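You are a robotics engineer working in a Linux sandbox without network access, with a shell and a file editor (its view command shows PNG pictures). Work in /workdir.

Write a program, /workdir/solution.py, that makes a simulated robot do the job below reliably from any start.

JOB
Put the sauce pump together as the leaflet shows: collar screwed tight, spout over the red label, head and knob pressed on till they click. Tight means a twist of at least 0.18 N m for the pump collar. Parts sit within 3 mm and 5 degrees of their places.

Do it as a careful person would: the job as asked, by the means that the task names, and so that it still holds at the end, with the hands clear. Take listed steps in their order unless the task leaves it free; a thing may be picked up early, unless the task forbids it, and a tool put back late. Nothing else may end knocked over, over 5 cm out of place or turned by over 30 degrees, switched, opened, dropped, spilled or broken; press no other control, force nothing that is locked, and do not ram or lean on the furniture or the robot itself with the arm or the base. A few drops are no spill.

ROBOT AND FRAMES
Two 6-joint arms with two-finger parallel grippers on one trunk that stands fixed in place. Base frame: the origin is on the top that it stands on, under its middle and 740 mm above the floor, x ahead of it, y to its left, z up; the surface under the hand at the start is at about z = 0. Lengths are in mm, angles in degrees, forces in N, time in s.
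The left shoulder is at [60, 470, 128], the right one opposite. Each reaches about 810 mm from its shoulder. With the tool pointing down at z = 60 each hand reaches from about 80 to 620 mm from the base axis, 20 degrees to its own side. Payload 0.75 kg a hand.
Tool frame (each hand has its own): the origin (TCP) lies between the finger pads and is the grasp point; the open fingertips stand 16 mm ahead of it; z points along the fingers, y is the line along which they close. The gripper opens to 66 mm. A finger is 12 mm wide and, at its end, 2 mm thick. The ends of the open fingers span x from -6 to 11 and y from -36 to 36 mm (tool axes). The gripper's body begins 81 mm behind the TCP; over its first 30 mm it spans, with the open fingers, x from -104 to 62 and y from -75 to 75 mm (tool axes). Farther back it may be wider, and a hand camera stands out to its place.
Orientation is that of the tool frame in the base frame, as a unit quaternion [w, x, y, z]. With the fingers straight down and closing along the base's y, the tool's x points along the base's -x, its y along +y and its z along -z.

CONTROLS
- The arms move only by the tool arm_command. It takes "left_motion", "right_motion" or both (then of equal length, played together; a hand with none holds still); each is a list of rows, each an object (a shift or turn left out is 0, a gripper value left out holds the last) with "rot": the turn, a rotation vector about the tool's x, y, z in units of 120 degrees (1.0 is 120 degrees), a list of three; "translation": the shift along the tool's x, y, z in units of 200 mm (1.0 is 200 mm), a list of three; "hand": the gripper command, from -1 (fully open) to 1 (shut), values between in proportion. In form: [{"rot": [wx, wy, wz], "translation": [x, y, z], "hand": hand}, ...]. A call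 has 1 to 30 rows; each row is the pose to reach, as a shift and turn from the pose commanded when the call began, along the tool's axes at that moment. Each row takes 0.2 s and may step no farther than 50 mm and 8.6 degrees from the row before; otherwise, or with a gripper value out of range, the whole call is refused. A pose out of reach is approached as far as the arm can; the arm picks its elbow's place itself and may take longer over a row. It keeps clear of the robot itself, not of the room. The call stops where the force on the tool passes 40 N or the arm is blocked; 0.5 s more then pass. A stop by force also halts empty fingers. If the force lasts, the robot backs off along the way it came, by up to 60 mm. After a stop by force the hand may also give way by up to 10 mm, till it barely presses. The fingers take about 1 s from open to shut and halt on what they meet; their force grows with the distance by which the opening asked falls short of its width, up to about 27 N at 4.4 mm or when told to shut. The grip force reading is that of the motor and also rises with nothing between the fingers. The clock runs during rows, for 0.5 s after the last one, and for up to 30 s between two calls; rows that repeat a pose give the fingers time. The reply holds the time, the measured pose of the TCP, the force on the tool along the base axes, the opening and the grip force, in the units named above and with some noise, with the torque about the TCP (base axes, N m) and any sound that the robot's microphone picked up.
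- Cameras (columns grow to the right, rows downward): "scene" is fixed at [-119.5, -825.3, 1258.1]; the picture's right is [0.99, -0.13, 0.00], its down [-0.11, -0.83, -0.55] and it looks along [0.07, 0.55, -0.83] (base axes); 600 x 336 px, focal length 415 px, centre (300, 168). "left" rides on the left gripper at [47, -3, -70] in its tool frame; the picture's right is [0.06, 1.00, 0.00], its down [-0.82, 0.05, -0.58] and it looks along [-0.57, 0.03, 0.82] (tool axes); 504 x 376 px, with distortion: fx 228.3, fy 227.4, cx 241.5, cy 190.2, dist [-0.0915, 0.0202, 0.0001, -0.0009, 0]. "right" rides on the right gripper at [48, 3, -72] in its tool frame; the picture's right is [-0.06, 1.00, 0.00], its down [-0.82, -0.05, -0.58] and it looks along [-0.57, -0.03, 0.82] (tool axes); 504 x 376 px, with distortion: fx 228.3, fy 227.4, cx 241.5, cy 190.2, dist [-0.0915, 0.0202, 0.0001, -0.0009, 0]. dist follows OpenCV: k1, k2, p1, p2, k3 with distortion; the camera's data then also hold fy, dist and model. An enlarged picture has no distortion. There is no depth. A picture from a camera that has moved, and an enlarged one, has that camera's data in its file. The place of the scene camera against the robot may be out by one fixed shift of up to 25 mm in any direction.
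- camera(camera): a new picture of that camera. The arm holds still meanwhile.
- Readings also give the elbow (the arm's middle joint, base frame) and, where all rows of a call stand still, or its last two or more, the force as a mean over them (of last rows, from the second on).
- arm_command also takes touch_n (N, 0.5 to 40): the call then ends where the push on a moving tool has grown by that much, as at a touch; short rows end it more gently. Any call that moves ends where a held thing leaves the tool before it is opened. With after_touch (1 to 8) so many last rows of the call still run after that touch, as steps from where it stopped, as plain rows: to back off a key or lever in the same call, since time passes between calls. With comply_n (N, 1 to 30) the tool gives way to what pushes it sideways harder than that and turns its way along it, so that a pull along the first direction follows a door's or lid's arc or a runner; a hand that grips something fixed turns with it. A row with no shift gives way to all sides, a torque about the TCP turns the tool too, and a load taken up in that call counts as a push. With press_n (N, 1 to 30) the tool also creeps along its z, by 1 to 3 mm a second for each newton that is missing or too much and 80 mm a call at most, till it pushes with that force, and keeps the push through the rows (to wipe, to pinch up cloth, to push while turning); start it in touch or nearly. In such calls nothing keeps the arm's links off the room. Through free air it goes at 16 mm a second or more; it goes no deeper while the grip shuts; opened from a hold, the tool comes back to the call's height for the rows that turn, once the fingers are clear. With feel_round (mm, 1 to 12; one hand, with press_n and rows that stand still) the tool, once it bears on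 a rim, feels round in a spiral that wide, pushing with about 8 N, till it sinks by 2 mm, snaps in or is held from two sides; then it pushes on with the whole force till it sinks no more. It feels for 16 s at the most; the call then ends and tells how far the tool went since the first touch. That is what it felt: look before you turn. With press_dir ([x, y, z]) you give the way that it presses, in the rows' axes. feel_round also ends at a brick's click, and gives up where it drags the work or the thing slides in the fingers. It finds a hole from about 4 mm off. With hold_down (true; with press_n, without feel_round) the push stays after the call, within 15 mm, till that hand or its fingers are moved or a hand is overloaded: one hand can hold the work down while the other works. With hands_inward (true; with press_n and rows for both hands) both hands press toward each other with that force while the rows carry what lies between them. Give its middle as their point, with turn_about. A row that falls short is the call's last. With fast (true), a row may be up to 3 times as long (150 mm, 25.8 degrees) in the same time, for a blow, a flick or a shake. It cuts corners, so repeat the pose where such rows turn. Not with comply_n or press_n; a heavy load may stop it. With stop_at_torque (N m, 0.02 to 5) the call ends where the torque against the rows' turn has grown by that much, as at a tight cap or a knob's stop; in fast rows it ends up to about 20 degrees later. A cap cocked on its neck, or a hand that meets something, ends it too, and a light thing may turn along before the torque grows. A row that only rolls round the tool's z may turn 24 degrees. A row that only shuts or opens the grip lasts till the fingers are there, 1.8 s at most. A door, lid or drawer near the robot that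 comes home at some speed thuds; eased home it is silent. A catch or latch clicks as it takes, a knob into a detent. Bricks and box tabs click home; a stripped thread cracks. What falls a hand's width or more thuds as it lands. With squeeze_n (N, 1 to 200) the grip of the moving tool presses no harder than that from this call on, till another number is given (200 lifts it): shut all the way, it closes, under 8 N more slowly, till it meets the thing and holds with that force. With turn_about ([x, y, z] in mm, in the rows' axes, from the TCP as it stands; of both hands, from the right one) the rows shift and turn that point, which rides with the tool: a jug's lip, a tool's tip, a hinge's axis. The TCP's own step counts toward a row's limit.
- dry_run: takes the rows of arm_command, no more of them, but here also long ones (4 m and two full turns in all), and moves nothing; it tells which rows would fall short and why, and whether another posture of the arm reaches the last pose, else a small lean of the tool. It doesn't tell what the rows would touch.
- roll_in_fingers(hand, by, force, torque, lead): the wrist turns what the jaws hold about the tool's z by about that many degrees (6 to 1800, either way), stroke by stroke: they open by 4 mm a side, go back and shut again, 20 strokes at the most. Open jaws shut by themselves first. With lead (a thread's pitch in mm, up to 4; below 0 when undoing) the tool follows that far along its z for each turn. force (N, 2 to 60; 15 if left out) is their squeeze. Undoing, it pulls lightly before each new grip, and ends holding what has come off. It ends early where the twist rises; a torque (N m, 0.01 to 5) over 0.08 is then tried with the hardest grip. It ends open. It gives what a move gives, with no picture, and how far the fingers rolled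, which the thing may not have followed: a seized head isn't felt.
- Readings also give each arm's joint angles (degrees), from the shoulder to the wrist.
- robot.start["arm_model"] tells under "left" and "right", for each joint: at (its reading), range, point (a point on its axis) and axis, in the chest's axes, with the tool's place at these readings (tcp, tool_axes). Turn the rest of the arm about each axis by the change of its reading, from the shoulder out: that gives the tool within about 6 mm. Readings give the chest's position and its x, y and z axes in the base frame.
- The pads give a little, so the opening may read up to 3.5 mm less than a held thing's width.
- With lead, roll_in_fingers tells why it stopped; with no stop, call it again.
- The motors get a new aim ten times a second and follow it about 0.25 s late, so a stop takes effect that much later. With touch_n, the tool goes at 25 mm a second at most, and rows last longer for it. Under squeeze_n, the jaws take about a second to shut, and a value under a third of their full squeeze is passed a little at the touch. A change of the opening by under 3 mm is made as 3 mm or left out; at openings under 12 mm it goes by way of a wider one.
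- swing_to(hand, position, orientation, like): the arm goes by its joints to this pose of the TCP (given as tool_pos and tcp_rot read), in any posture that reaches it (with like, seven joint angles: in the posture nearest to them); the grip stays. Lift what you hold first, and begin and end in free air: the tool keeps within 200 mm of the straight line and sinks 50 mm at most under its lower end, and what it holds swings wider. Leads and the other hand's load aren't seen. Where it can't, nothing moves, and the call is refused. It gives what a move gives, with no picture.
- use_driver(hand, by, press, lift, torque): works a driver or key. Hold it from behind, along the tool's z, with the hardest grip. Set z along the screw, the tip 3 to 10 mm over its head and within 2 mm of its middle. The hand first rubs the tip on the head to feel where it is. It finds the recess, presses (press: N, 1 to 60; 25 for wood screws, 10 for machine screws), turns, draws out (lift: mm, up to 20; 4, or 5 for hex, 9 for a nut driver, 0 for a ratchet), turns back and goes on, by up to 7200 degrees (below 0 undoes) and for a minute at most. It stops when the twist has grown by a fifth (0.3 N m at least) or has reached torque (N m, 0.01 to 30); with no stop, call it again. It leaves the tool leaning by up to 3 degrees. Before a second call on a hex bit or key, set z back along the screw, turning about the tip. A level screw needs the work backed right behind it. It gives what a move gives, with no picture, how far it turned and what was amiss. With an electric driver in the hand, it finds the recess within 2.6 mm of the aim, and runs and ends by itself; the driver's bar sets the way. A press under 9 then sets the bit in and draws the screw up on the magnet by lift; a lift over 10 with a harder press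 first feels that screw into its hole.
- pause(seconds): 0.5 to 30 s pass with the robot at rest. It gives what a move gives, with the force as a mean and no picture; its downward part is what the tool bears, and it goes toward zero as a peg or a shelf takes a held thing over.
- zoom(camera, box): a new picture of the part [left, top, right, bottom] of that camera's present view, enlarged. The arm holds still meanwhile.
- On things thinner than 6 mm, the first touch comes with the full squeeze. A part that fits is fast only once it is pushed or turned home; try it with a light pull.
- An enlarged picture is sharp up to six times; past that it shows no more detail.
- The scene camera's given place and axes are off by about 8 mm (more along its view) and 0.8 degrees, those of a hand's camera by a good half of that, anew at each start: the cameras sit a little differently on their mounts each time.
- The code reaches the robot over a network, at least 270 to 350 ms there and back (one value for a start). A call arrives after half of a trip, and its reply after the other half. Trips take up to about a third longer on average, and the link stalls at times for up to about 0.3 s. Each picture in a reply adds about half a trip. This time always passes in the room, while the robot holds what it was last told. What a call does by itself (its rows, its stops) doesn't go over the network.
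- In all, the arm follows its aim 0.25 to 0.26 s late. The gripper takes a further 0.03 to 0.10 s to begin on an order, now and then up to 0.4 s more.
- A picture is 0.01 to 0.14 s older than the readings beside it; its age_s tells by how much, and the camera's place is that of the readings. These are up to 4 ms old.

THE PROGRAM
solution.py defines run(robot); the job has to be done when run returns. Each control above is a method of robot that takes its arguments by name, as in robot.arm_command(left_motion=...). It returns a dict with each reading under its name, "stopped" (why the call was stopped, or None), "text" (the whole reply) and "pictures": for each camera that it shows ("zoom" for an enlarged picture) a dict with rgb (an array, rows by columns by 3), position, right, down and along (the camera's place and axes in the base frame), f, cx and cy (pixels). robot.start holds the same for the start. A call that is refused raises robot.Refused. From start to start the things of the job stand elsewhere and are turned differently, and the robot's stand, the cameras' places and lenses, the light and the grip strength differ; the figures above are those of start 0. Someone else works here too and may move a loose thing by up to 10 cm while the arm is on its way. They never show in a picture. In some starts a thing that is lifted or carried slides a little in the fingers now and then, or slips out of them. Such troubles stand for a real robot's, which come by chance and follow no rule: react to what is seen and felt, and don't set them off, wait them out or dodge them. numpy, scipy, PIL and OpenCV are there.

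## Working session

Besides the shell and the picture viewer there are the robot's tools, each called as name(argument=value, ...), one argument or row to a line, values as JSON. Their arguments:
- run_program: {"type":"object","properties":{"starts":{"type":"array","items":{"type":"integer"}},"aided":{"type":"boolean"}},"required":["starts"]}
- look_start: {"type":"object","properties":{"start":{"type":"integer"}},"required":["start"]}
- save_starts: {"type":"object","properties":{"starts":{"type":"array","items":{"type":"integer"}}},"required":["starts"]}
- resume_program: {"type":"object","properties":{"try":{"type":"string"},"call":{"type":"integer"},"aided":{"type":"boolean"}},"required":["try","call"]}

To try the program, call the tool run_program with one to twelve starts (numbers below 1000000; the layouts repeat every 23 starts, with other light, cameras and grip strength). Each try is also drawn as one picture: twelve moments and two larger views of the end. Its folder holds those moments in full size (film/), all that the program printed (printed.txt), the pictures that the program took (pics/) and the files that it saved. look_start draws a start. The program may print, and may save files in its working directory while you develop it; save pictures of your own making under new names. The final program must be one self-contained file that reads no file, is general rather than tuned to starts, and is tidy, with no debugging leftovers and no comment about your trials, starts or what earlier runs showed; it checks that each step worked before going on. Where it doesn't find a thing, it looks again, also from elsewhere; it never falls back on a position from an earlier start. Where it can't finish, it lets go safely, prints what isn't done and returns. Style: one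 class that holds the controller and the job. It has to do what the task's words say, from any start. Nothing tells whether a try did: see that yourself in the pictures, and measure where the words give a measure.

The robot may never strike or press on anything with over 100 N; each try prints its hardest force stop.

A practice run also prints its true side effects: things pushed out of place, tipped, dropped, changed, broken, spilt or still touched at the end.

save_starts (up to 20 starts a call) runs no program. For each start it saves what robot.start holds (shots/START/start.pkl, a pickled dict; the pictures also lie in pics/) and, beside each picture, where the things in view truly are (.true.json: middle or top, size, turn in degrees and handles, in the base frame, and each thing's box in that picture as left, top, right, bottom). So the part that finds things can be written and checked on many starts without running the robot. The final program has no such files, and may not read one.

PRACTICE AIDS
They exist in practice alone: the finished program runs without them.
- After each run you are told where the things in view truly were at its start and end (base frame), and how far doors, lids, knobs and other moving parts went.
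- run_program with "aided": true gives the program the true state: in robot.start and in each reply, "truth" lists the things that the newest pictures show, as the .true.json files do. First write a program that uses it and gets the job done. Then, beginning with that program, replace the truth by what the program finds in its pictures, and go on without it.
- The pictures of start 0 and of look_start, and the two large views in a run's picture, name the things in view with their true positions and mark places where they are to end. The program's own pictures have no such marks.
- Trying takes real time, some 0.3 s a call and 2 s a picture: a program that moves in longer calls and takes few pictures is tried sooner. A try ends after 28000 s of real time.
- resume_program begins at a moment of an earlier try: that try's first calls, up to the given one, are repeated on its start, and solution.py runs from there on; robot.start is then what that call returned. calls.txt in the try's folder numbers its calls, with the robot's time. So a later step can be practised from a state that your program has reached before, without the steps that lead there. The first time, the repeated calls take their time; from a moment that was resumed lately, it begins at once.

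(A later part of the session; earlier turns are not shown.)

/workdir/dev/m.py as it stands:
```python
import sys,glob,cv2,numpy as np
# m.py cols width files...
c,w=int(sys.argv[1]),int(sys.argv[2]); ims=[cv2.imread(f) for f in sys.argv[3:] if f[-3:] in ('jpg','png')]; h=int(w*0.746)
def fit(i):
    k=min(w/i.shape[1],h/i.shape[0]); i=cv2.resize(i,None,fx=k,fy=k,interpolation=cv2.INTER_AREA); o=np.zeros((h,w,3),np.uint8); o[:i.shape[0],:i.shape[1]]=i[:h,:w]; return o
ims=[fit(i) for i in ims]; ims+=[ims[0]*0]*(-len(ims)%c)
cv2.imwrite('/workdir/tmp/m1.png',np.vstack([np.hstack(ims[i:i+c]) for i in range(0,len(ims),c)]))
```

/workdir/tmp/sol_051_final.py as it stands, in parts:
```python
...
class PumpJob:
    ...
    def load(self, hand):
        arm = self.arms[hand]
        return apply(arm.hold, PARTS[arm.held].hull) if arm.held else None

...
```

```bash
cd /workdir && cmp solution.py tmp/sol_051_final.py && echo same && ls runs/051_start250 runs/051_start250/film && head -c 1500 runs/051_start250/calls.txt && echo && tail -n 5 runs/051_start250/calls.txt | cut -c1-400; cat runs/051_start250/printed.txt
```

```text
same
runs/051_start250:
calls.txt
film
film.png
pics
printed.txt
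solution.py

runs/051_start250/film:
00_0s.png
01_52s.png
02_92s.png
03_167s.png
04_302s.png
05_471s.png
06_652s.png
07_899s.png
08_1116s.png
09_1384s.png
10_1621s.png
11_1956s.png
1 0.2 s camera
2 0.9 s dry_run
3 3.0 s arm_command
4 3.3 s camera
5 3.9 s dry_run
6 5.5 s arm_command
7 5.9 s camera
8 16.0 s zoom
9 16.8 s zoom
10 17.6 s zoom
11 18.3 s zoom
12 19.1 s zoom
13 19.9 s zoom
14 20.7 s zoom
15 21.5 s zoom
16 22.4 s zoom
17 23.3 s zoom
18 27.6 s zoom
19 28.3 s zoom
20 29.0 s zoom
21 33.6 s zoom
22 34.4 s zoom
23 35.3 s zoom
24 42.3 s zoom
25 43.0 s zoom
26 43.8 s zoom
27 45.0 s dry_run
28 51.9 s arm_command
29 52.9 s arm_command
30 53.3 s camera
31 53.8 s dry_run
32 57.1 s arm_command
33 57.4 s camera
34 57.9 s dry_run
35 61.5 s arm_command
36 61.8 s camera
37 62.4 s dry_run
38 68.4 s arm_command
39 68.8 s camera
40 69.3 s dry_run
41 73.3 s arm_command
42 73.7 s camera
43 74.2 s dry_run
44 80.9 s arm_command
45 81.2 s camera
46 81.7 s dry_run
47 84.8 s arm_command
48 85.2 s camera
49 85.8 s dry_run
50 91.9 s arm_command
51 92.2 s camera
52 92.8 s dry_run
53 98.0 s arm_command
54 98.7 s dry_run
55 105.6 s arm_command
56 107.6 s arm_command
57 108.0 s camera
58 108.5 s dry_run
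59 112.8 s arm_command
60 113.1 s camera
61 113.6 s dry_run
62 116.8 s arm_command
63 117.2 s camera
64 117.8 s dry_run
65 120.9 s arm_command
66 121.2 s camera
67 121.8 s dry_run
68 125.2 s arm_command
69 125.6 s camera
70 126.2 s dry_run
71 132.5 s arm_command
72 132.8 s camera
73 133.4 s dry_run
74 136.4 s arm_command
75 136.7 s camera
76 137.3 s dry_run
77 141.7 s arm_command
78 142.1 s camera
79 142.7 s dry_run
80 146.7 s arm_command
81 158.8 s zoom
82 159.6 s zoom
83 160
894 1949.9 s arm_command
895 1950.2 s zoom
896 1950.9 s zoom
897 1951.6 s dry_run
898 1955.9 s arm_command
The pump is put together.
```

View /workdir/runs/051_start250/film.png

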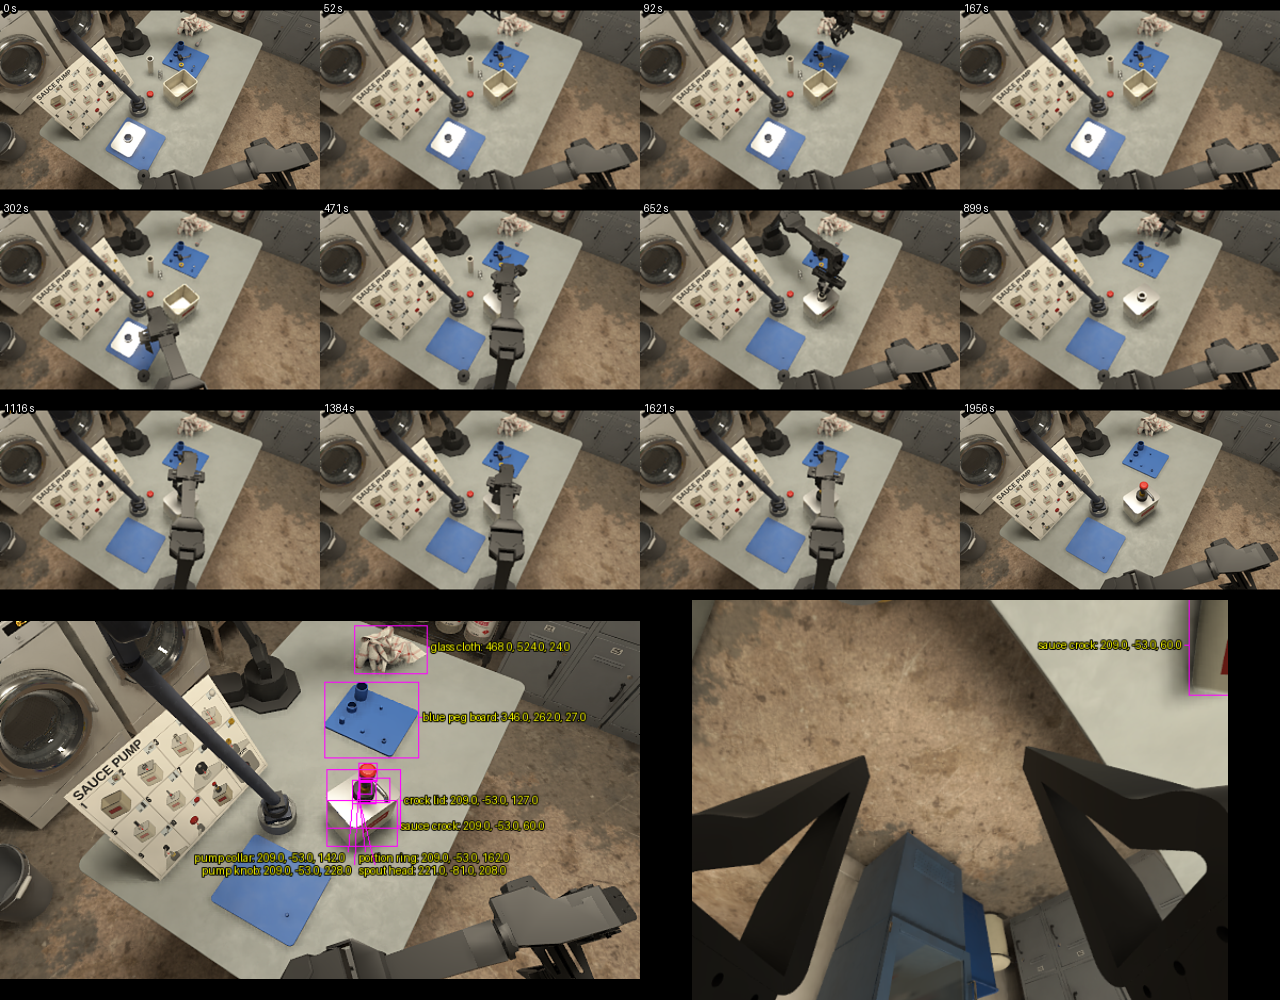

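```bash
cd /workdir && for s in 250 251 252 253 254 255 256 257 258 259; do echo -n "$s: "; cut -d' ' -f4- runs/051_start$s/calls.txt | sort | uniq -c | tr '\n' ';' | tr -s ' '; echo; done; ls runs/051_start250/pics | head -8; ls runs/051_start250/pics | wc -l; cat dev/pic.py; python3 - <<'E'
import glob,cv2,numpy as np
ims=[]
for s in range(250,260):
    f=sorted(glob.glob(f'/workdir/runs/051_start{s}/film/*.png'))[-1]
    im=cv2.imread(f); h,w=im.shape[:2]
    c=im[int(h*.2):int(h*.85),int(w*.36):int(w*.72)]
    c=cv2.resize(c,(380,386),interpolation=cv2.INTER_CUBIC)
    cv2.putText(c,str(s),(5,22),0,.7,(0,255,255),2); ims.append(c)
print(h,w)
cv2.imwrite('/workdir/tmp/m1.png',np.vstack([np.hstack(ims[:5]),np.hstack(ims[5:])]))
E
```

```text
250:  486 arm_command; 20 camera; 168 dry_run; 224 zoom;
251:  381 arm_command; 20 camera; 139 dry_run; 155 zoom;
252:  408 arm_command; 20 camera; 177 dry_run; 223 zoom;
253:  436 arm_command; 20 camera; 218 dry_run; 191 zoom;
254:  463 arm_command; 20 camera; 133 dry_run; 157 zoom;
255:  375 arm_command; 20 camera; 173 dry_run; 157 zoom;
256:  381 arm_command; 20 camera; 128 dry_run; 234 zoom;
257:  359 arm_command; 20 camera; 137 dry_run; 168 zoom;
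258:  368 arm_command; 20 camera; 141 dry_run; 185 zoom;
259:  392 arm_command; 20 camera; 122 dry_run; 156 zoom;
000_left.json
000_left.png
000_right.json
000_right.png
000_scene.json
000_scene.png
001_left.json
001_left.png
494
# pic.py RUNDIR cols width call call ... : montage of the pictures taken at these calls
import sys,glob,os,re,subprocess
d='/workdir/runs/'+sys.argv[1]
calls=[l.split() for l in open(d+'/calls.txt')]
shots=[int(c[0]) for c in calls if c[3] in('zoom','camera')]
files=sorted((f for f in glob.glob(d+'/pics/*.png') if int(os.path.basename(f).split('_')[0])>0),key=lambda f:int(os.path.basename(f).split('_')[0]))
print(len(shots),len(files))
m=dict(zip(shots,files))
want=[]
for a in sys.argv[4:]:
    lo,hi=(a.split('-')*2)[:2] if '-' in a else (a,a)
    want+=[c for c in shots if int(lo)<=c<=int(hi)]
print(want)
subprocess.run(['python3','/workdir/dev/m.py',sys.argv[2],sys.argv[3],*[m[c] for c in want]])
400 640
```

View /workdir/tmp/m1.png

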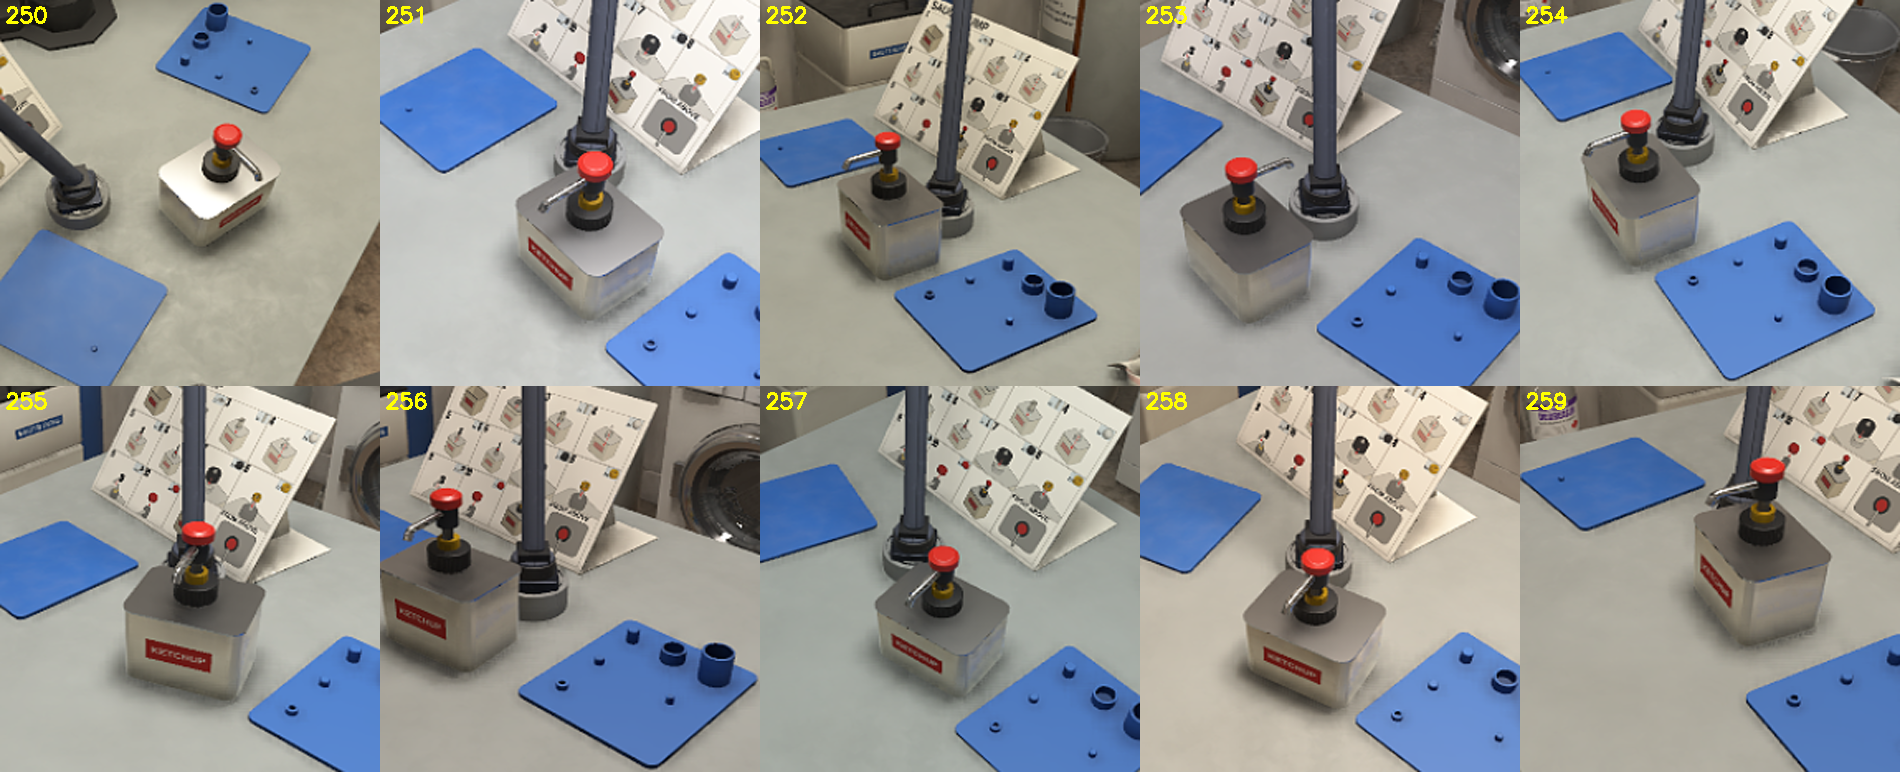

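```bash
cd /workdir && python3 - <<'E'
import glob,os,json,numpy as np,itertools
for s in range(250,260):
    d=f'/workdir/runs/051_start{s}'
    calls=[l.split() for l in open(d+'/calls.txt')]
    shots=[(int(c[0]),float(c[1])) for c in calls if c[3] in('zoom','camera')]
    files=sorted((f for f in glob.glob(d+'/pics/*.json') if int(os.path.basename(f).split('_')[0])>0),key=lambda f:int(os.path.basename(f).split('_')[0]))
    rows=[]
    for (c,t),f in zip(shots,files):
        j=json.load(open(f)); p=np.array(j['position'])
        rows.append((c,t,'S' if p[2]>750 else 'H'))
    out=[]
    for k,g in itertools.groupby(rows,key=lambda r:r[2]):
        g=list(g)
        if k=='S': out.append(f'{g[0][0]}-{g[-1][0]}(t{g[0][1]:.0f})')
    print(s,len(shots),len(files),' '.join(out))
print(list(j))
E
```

```text
250 244 244 7-26(t6) 81-119(t159) 200-204(t354) 479-499(t1008)
251 175 175 7-19(t6) 76-114(t147)
252 243 243 7-19(t10) 75-118(t163) 230-233(t423) 329-351(t617)
253 211 211 7-19(t6) 74-113(t162) 135-138(t295) 385-406(t832)
254 177 177 7-19(t5) 74-109(t155)
255 177 177 
256 254 254 
257 188 188 7-19(t6) 75-117(t162) 136-139(t291)
258 205 205 7-19(t6) 74-121(t156) 156-159(t301)
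259 176 176 
['position', 'right', 'down', 'along', 'f', 'cx', 'cy', 'age_s']
```

```bash
cd /workdir && sed -n 1,460p src/n_looking.py | grep -n "def \|\"\"\"" | head -80; grep -n "TIGHT\|CLICKING\|clicked" solution.py | head -20
```

```text
4:    def eye(self, camera, q, errors=None):
5:        """Where a camera truly is, that of a hand when its joints read q."""
11:    def view_of(self, camera, picture):
20:    def look(self, camera, points=None, margin=15):
21:        """A view from a camera: the whole, or enlarged round these points if it can show them."""
37:    def vantage(self, hand, point, distance, facing, lean, roll=0):
38:        """The tool's pose that has the point this far from its camera, clear of the fingers."""
42:    def screens(self, *but):
46:    def examine(self, camera, name, T, spread, wide=None, ignoring=()):
47:        """Fits a part, thought to be near T, to an enlarged picture; farther off only if that is clearly better."""
63:    def examine_loose(self, camera, name, T, doubt):
64:        """Examines a part that rests about so far from T: level, or else propped on something."""
79:    def outlook_from(self, hand, tool, *ignoring):
80:        """What a hand's camera would have before it with the tool at that pose, without the picture."""
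88:    def shown(self, hand, tool, name, axes=2):
89:        """How well, along its worst of so many base axes, a hand's camera would place a part from there."""
94:    def stand_off(self, point, distance, worth, leans=(-20, 0, 20, 40)):
95:        """Takes the hand that is best for it to look at a point; worth rates a hand and its pose."""
110:    def look_closely(self, name, *also, axes=2, leans=(-20, 0, 20, 40)):
111:        """Takes a hand to where its camera shows a part, and maybe some others, well."""
123:    def floor(self, points, name=None):
124:        """The height at which a part would rest at these points: on the table, a board, a peg or the lid."""
134:    def height_over_floor(self, name, T):
138:    def known_bodies(self, view, but):
139:        """Clouds of points for the robot and all that is known to stand on the table and boards."""
150:    def sift(self, view, name, middle, half):
151:        """The best guesses, with their scores, for each way that a part may rest in a square of the table."""
175:    def square_view(self, camera, middle, half):
176:        """An enlarged view of a square of the table."""
182:    def pick_out(self, name, views, tries=3):
183:        """Fits of the best guesses at a part in these views of squares that are worth a closer look, best first."""
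192:    def last_place(self, name):
195:    def can_rest(self, name, T):
196:        """Whether a loose part can be at T: on what is under it, and where nothing else is."""
203:    def confirm(self, name, T):
204:        """Whether a hand's camera shows the part near T. If so, its place is noted."""
222:    def find_from_afar(self, names):
223:        """Looks for parts with the scene camera, and with a hand's where that leaves a doubt.
225:        Tells for each of the table's spots how well a part could have been overlooked there."""
250:    def find(self, names, looks=10):
251:        """Looks all over the table for these parts: from afar, then with the hands where the odds are best."""
252:        def missing(wanted=names):
255:        def in_sight(hand, tool):
281:    def find_bases_again(self):
282:        """Looks for the boards and the pump round where they stood."""
298:    def note_move(self, name, step):
299:        """Notes that a board or the pump has moved; what was on a board has to be looked for again."""
311:    def overview(self):
312:        """The scene camera's whole view with the known things marked, and how busy the rest is at the table's spots."""
319:    def find_label(self, views):
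320:        """Turns the crock's axes so that its red label is on the side of -y."""
340:    def find_base(self, view, name):
341:        """Finds one of the big things in a view of the scene camera, and tells its fit."""
357:    def survey_postures(self, hand, count=8):
358:        """Postures, as unlike as may be, from which the hand's camera sees the boards or the crock."""
375:    def adjust(self, sightings):
376:        """Finds the errors of the arms and the scene camera that best agree with these sightings."""
385:        def unpack(p):
392:        def eye(key, errors):
395:        def misfits(p):
411:    def calibrate(self):
412:        """Learns where the cameras truly sit and how far the arms are from their readings."""
435:    def sight_bases(self, view, shifts, turns):
436:        """Fits the boards and the crock to a hand's view: first all as one, then each by itself."""
864:TIGHT = 0.53
867:CLICKING = ('head', 'knob')
923:        self.clicked, self.dropped = set(), set()
933:            self.clicked.add(self.step)
1938:        self.clicked.discard(name)
1940:        while name not in self.clicked:
1942:            at_stop = heights[-6] - high < 2.5 and high < 3.5 - 2 * self.failures and name not in CLICKING
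1980:                if self.twist(hand, start, grip, angles, TIGHT + angles / 300):
2032:        if fit.score < SURE and name in CLICKING:
2070:        elif high > 1.5 and name != 'lid' or name in CLICKING and name not in self.clicked:
2075:        if name in CLICKING and name not in self.clicked and self.failures < 2:
2076:            raise trouble(f'the {name} has not clicked')
2078:        if name in CLICKING:
```

```bash
cd /workdir && python3 - <<'E'
import glob,os,json,numpy as np,itertools
for s in (255,256,259):
    d=f'/workdir/runs/051_start{s}'
    p0=np.array(json.load(open(d+'/pics/000_scene.json'))['position'])
    calls=[l.split() for l in open(d+'/calls.txt')]
    shots=[(int(c[0]),float(c[1])) for c in calls if c[3] in('zoom','camera')]
    files=sorted((f for f in glob.glob(d+'/pics/*.json') if int(os.path.basename(f).split('_')[0])>0),key=lambda f:int(os.path.basename(f).split('_')[0]))
    rows=[(c,t,np.linalg.norm(np.array(json.load(open(f))['position'])-p0)<1) for (c,t),f in zip(shots,files)]
    print(s,[f'{g[0][0]}-{g[-1][0]}(t{g[0][1]:.0f})' for k,g in ((k,list(g)) for k,g in itertools.groupby(rows,key=lambda r:r[2])) if k])
E
python3 dev/pic.py 051_start250 6 300 425-478 && cp tmp/m1.png tmp/a250.png
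python3 dev/pic.py 051_start252 6 300 285-328 && cp tmp/m1.png tmp/a252.png
python3 dev/pic.py 051_start253 6 300 335-384 && cp tmp/m1.png tmp/a253.png
```

```text
255 ['7-19(t6)', '73-107(t157)', '120-123(t278)']
256 ['7-26(t9)', '88-125(t183)', '152-155(t325)', '491-520(t1084)', '603-632(t1308)']
259 ['7-19(t6)', '78-114(t180)']
244 244
[430, 432, 440, 444, 445, 448, 454, 466, 475, 476]
243 243
[289, 292, 293, 297, 301, 317, 325, 326]
211 211
[342, 359, 367, 368, 380]
```

View /workdir/tmp/a250.png

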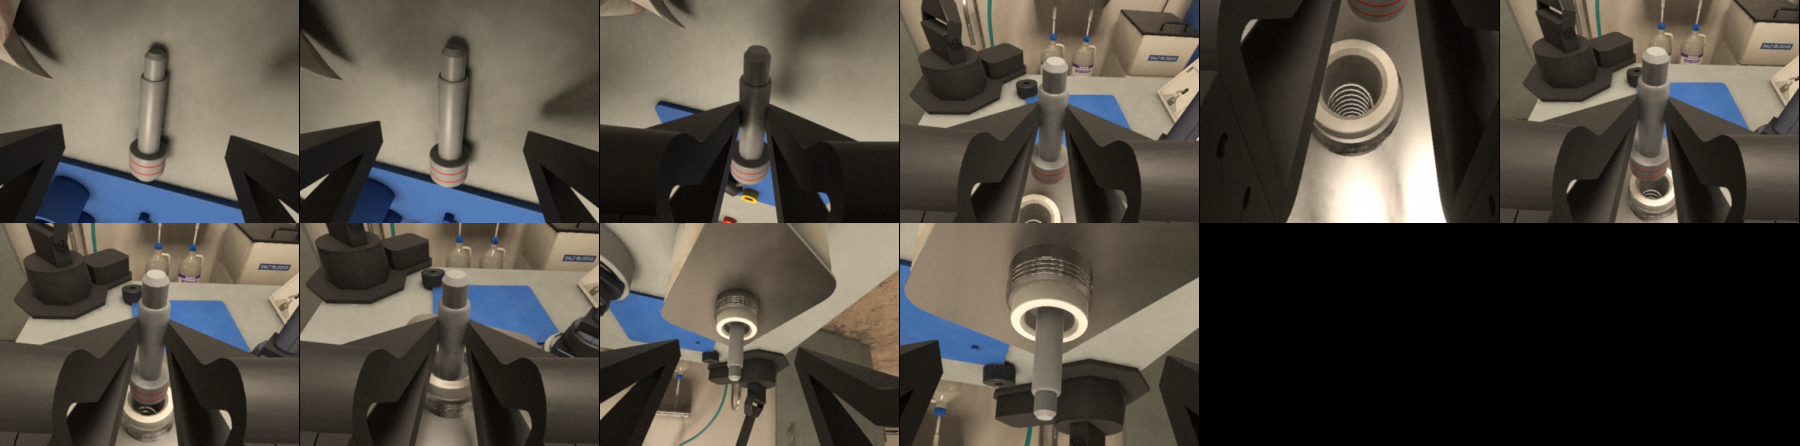

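View /workdir/tmp/a252.png

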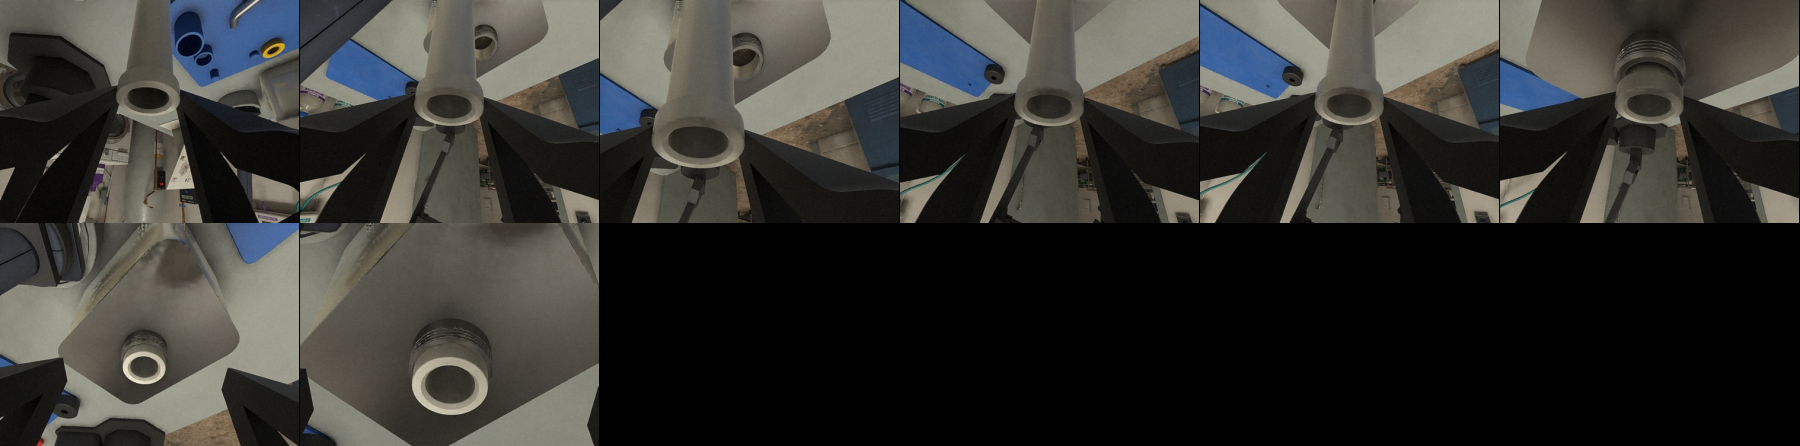

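View /workdir/tmp/a253.png

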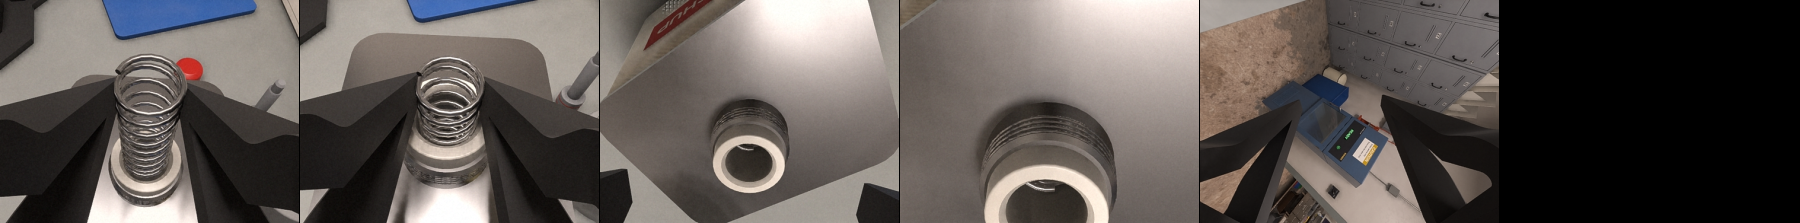

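```bash
cd /workdir && python3 dev/pic.py 051_start256 8 230 380-490 521-602 633-660 && cp tmp/m1.png tmp/a256.png
python3 dev/pic.py 051_start254 12 160 150-773 && cp tmp/m1.png tmp/a254.png
```

```text
254 254
[386, 388, 393, 397, 398, 402, 405, 416, 424, 425, 430, 479, 480, 486, 527, 534, 536, 543, 546, 547, 550, 554, 579, 587, 588, 598, 639, 641, 647, 650, 651, 654, 656]
177 177
[156, 158, 167, 172, 173, 177, 180, 205, 213, 214, 219, 221, 227, 230, 231, 234, 239, 243, 251, 252, 261, 263, 268, 271, 272, 275, 286, 296, 305, 306, 320, 322, 331, 335, 336, 339, 353, 370, 378, 379, 393, 395, 404, 407, 408, 411, 417, 433, 441, 442, 448, 505, 506, 515, 517, 524, 527, 528, 531, 542, 553, 561, 562, 563, 564, 565, 566, 572, 601, 602, 609, 611, 616, 620, 621, 624, 634, 640, 650, 651, 655, 673, 674, 679, 680, 691, 693, 701, 704, 705, 708, 719, 731, 741, 742, 746, 763, 764, 769, 770]
```

View /workdir/tmp/a256.png

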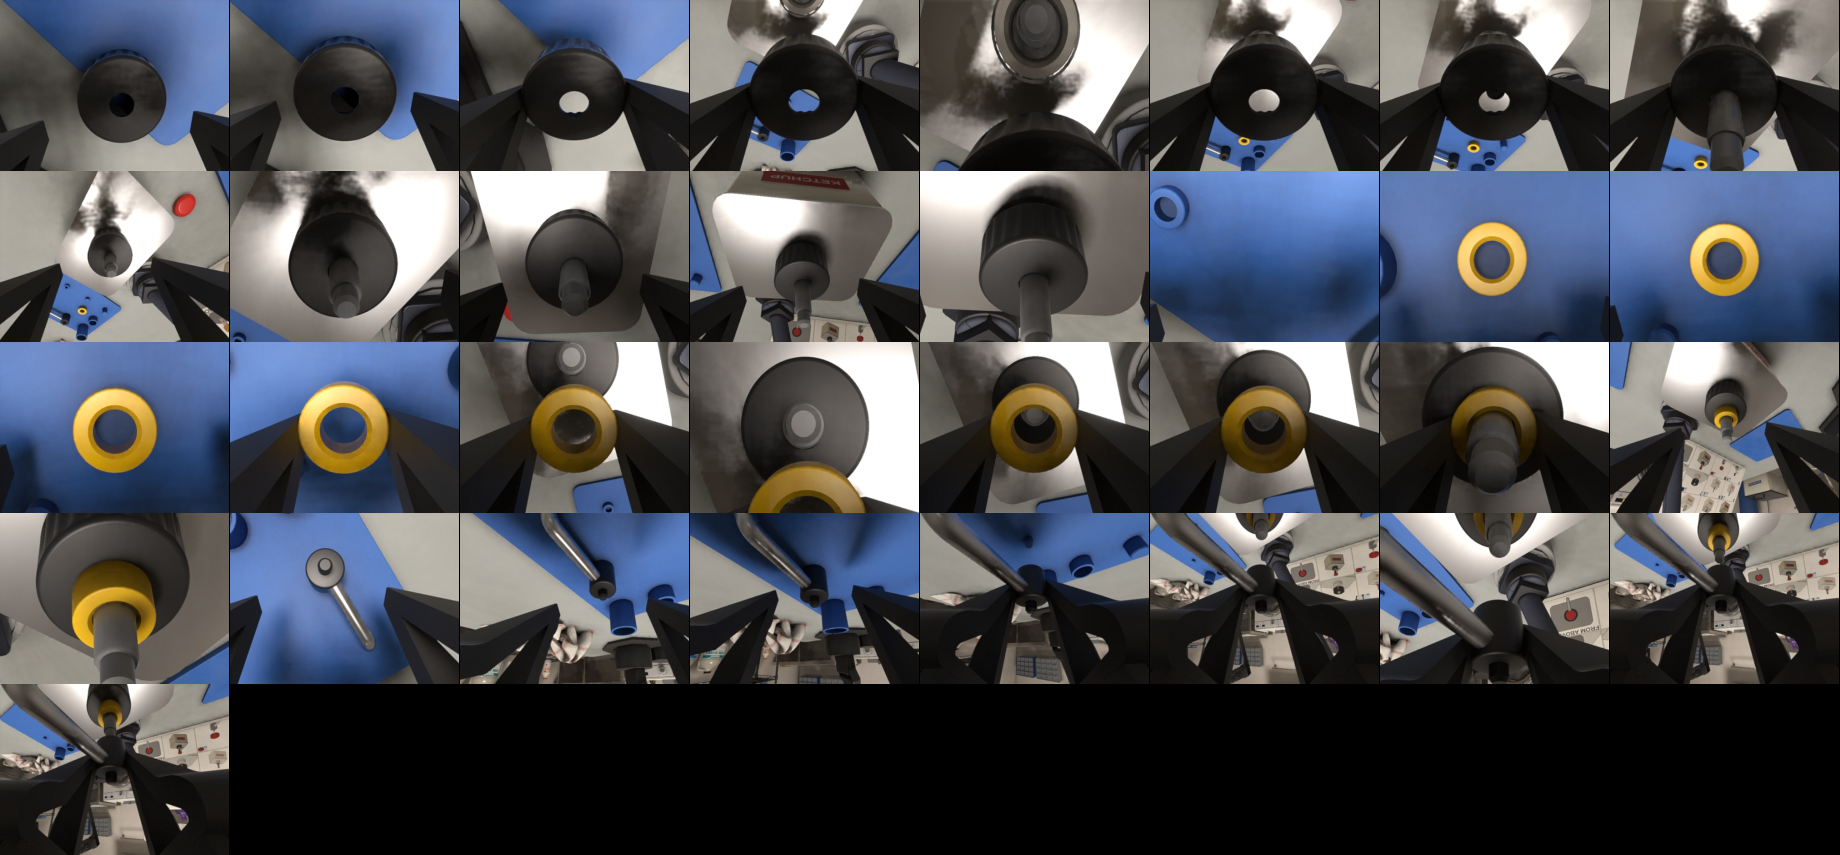

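View /workdir/tmp/a254.png

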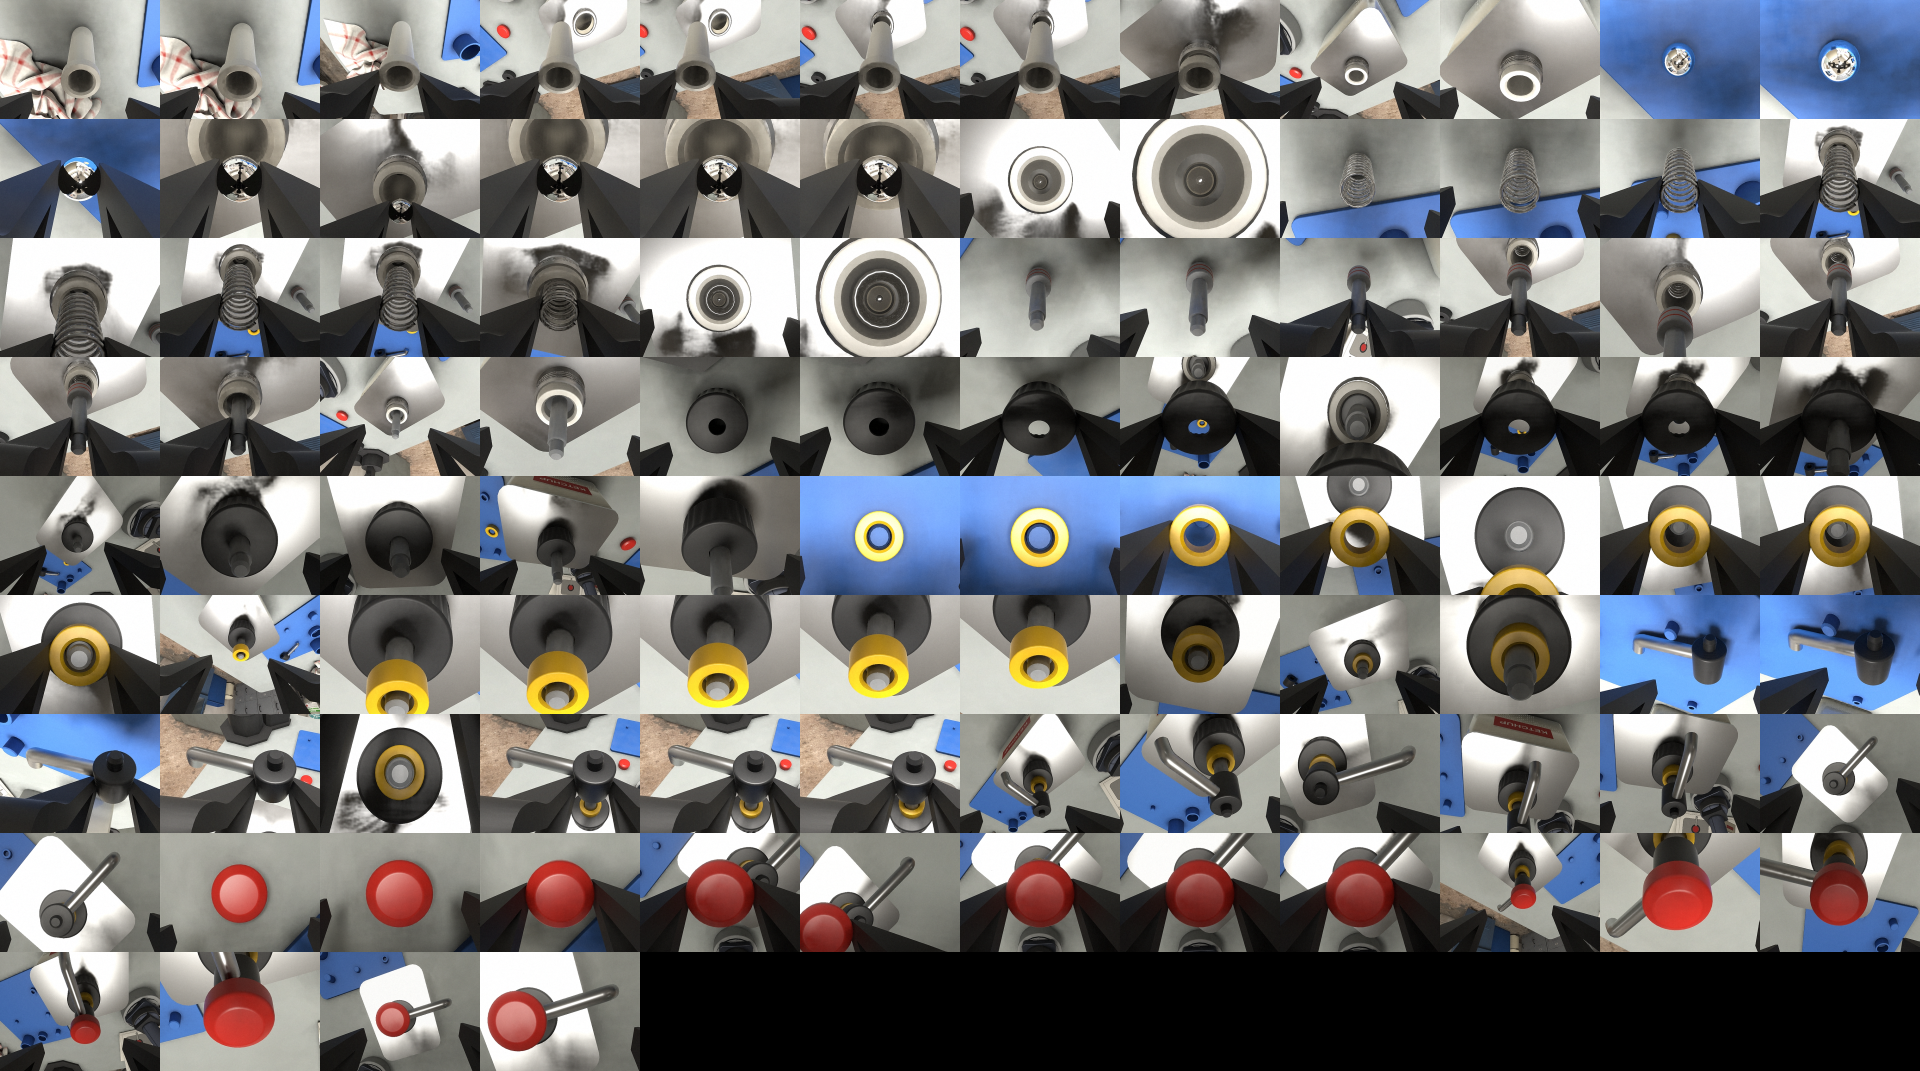

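```bash
cd /workdir && cat > tmp/hm.py <<'E'
import glob,os,json,sys,cv2,numpy as np
def strip(s):
    d=f'/workdir/runs/051_start{s}'
    p0=np.array(json.load(open(d+'/pics/000_scene.json'))['position'])
    calls=[l.split() for l in open(d+'/calls.txt')]
    shots=[int(c[0]) for c in calls if c[3] in('zoom','camera')]
    files=sorted((f for f in glob.glob(d+'/pics/*.json') if int(os.path.basename(f).split('_')[0])>0),key=lambda f:int(os.path.basename(f).split('_')[0]))
    ims=[]
    for c,f in zip(shots,files):
        if c>110 and np.linalg.norm(np.array(json.load(open(f))['position'])-p0)>1:
            im=cv2.resize(cv2.imread(f[:-4]+'png'),(120,90),interpolation=cv2.INTER_AREA)
            cv2.putText(im,f'{s}:{c}' if not ims else str(c),(2,11),0,.38,(0,255,255),1); ims.append(im)
    ims+=[np.zeros_like(ims[0])]*(-len(ims)%16)
    return np.vstack([np.hstack(ims[i:i+16]) for i in range(0,len(ims),16)])
for k,pair in enumerate([(250,251),(252,253),(255,257),(258,259)]):
    cv2.imwrite(f'/workdir/tmp/h{k}.png',np.vstack([strip(s) for s in pair]))
E
python3 tmp/hm.py
```

```text
(no output)
```

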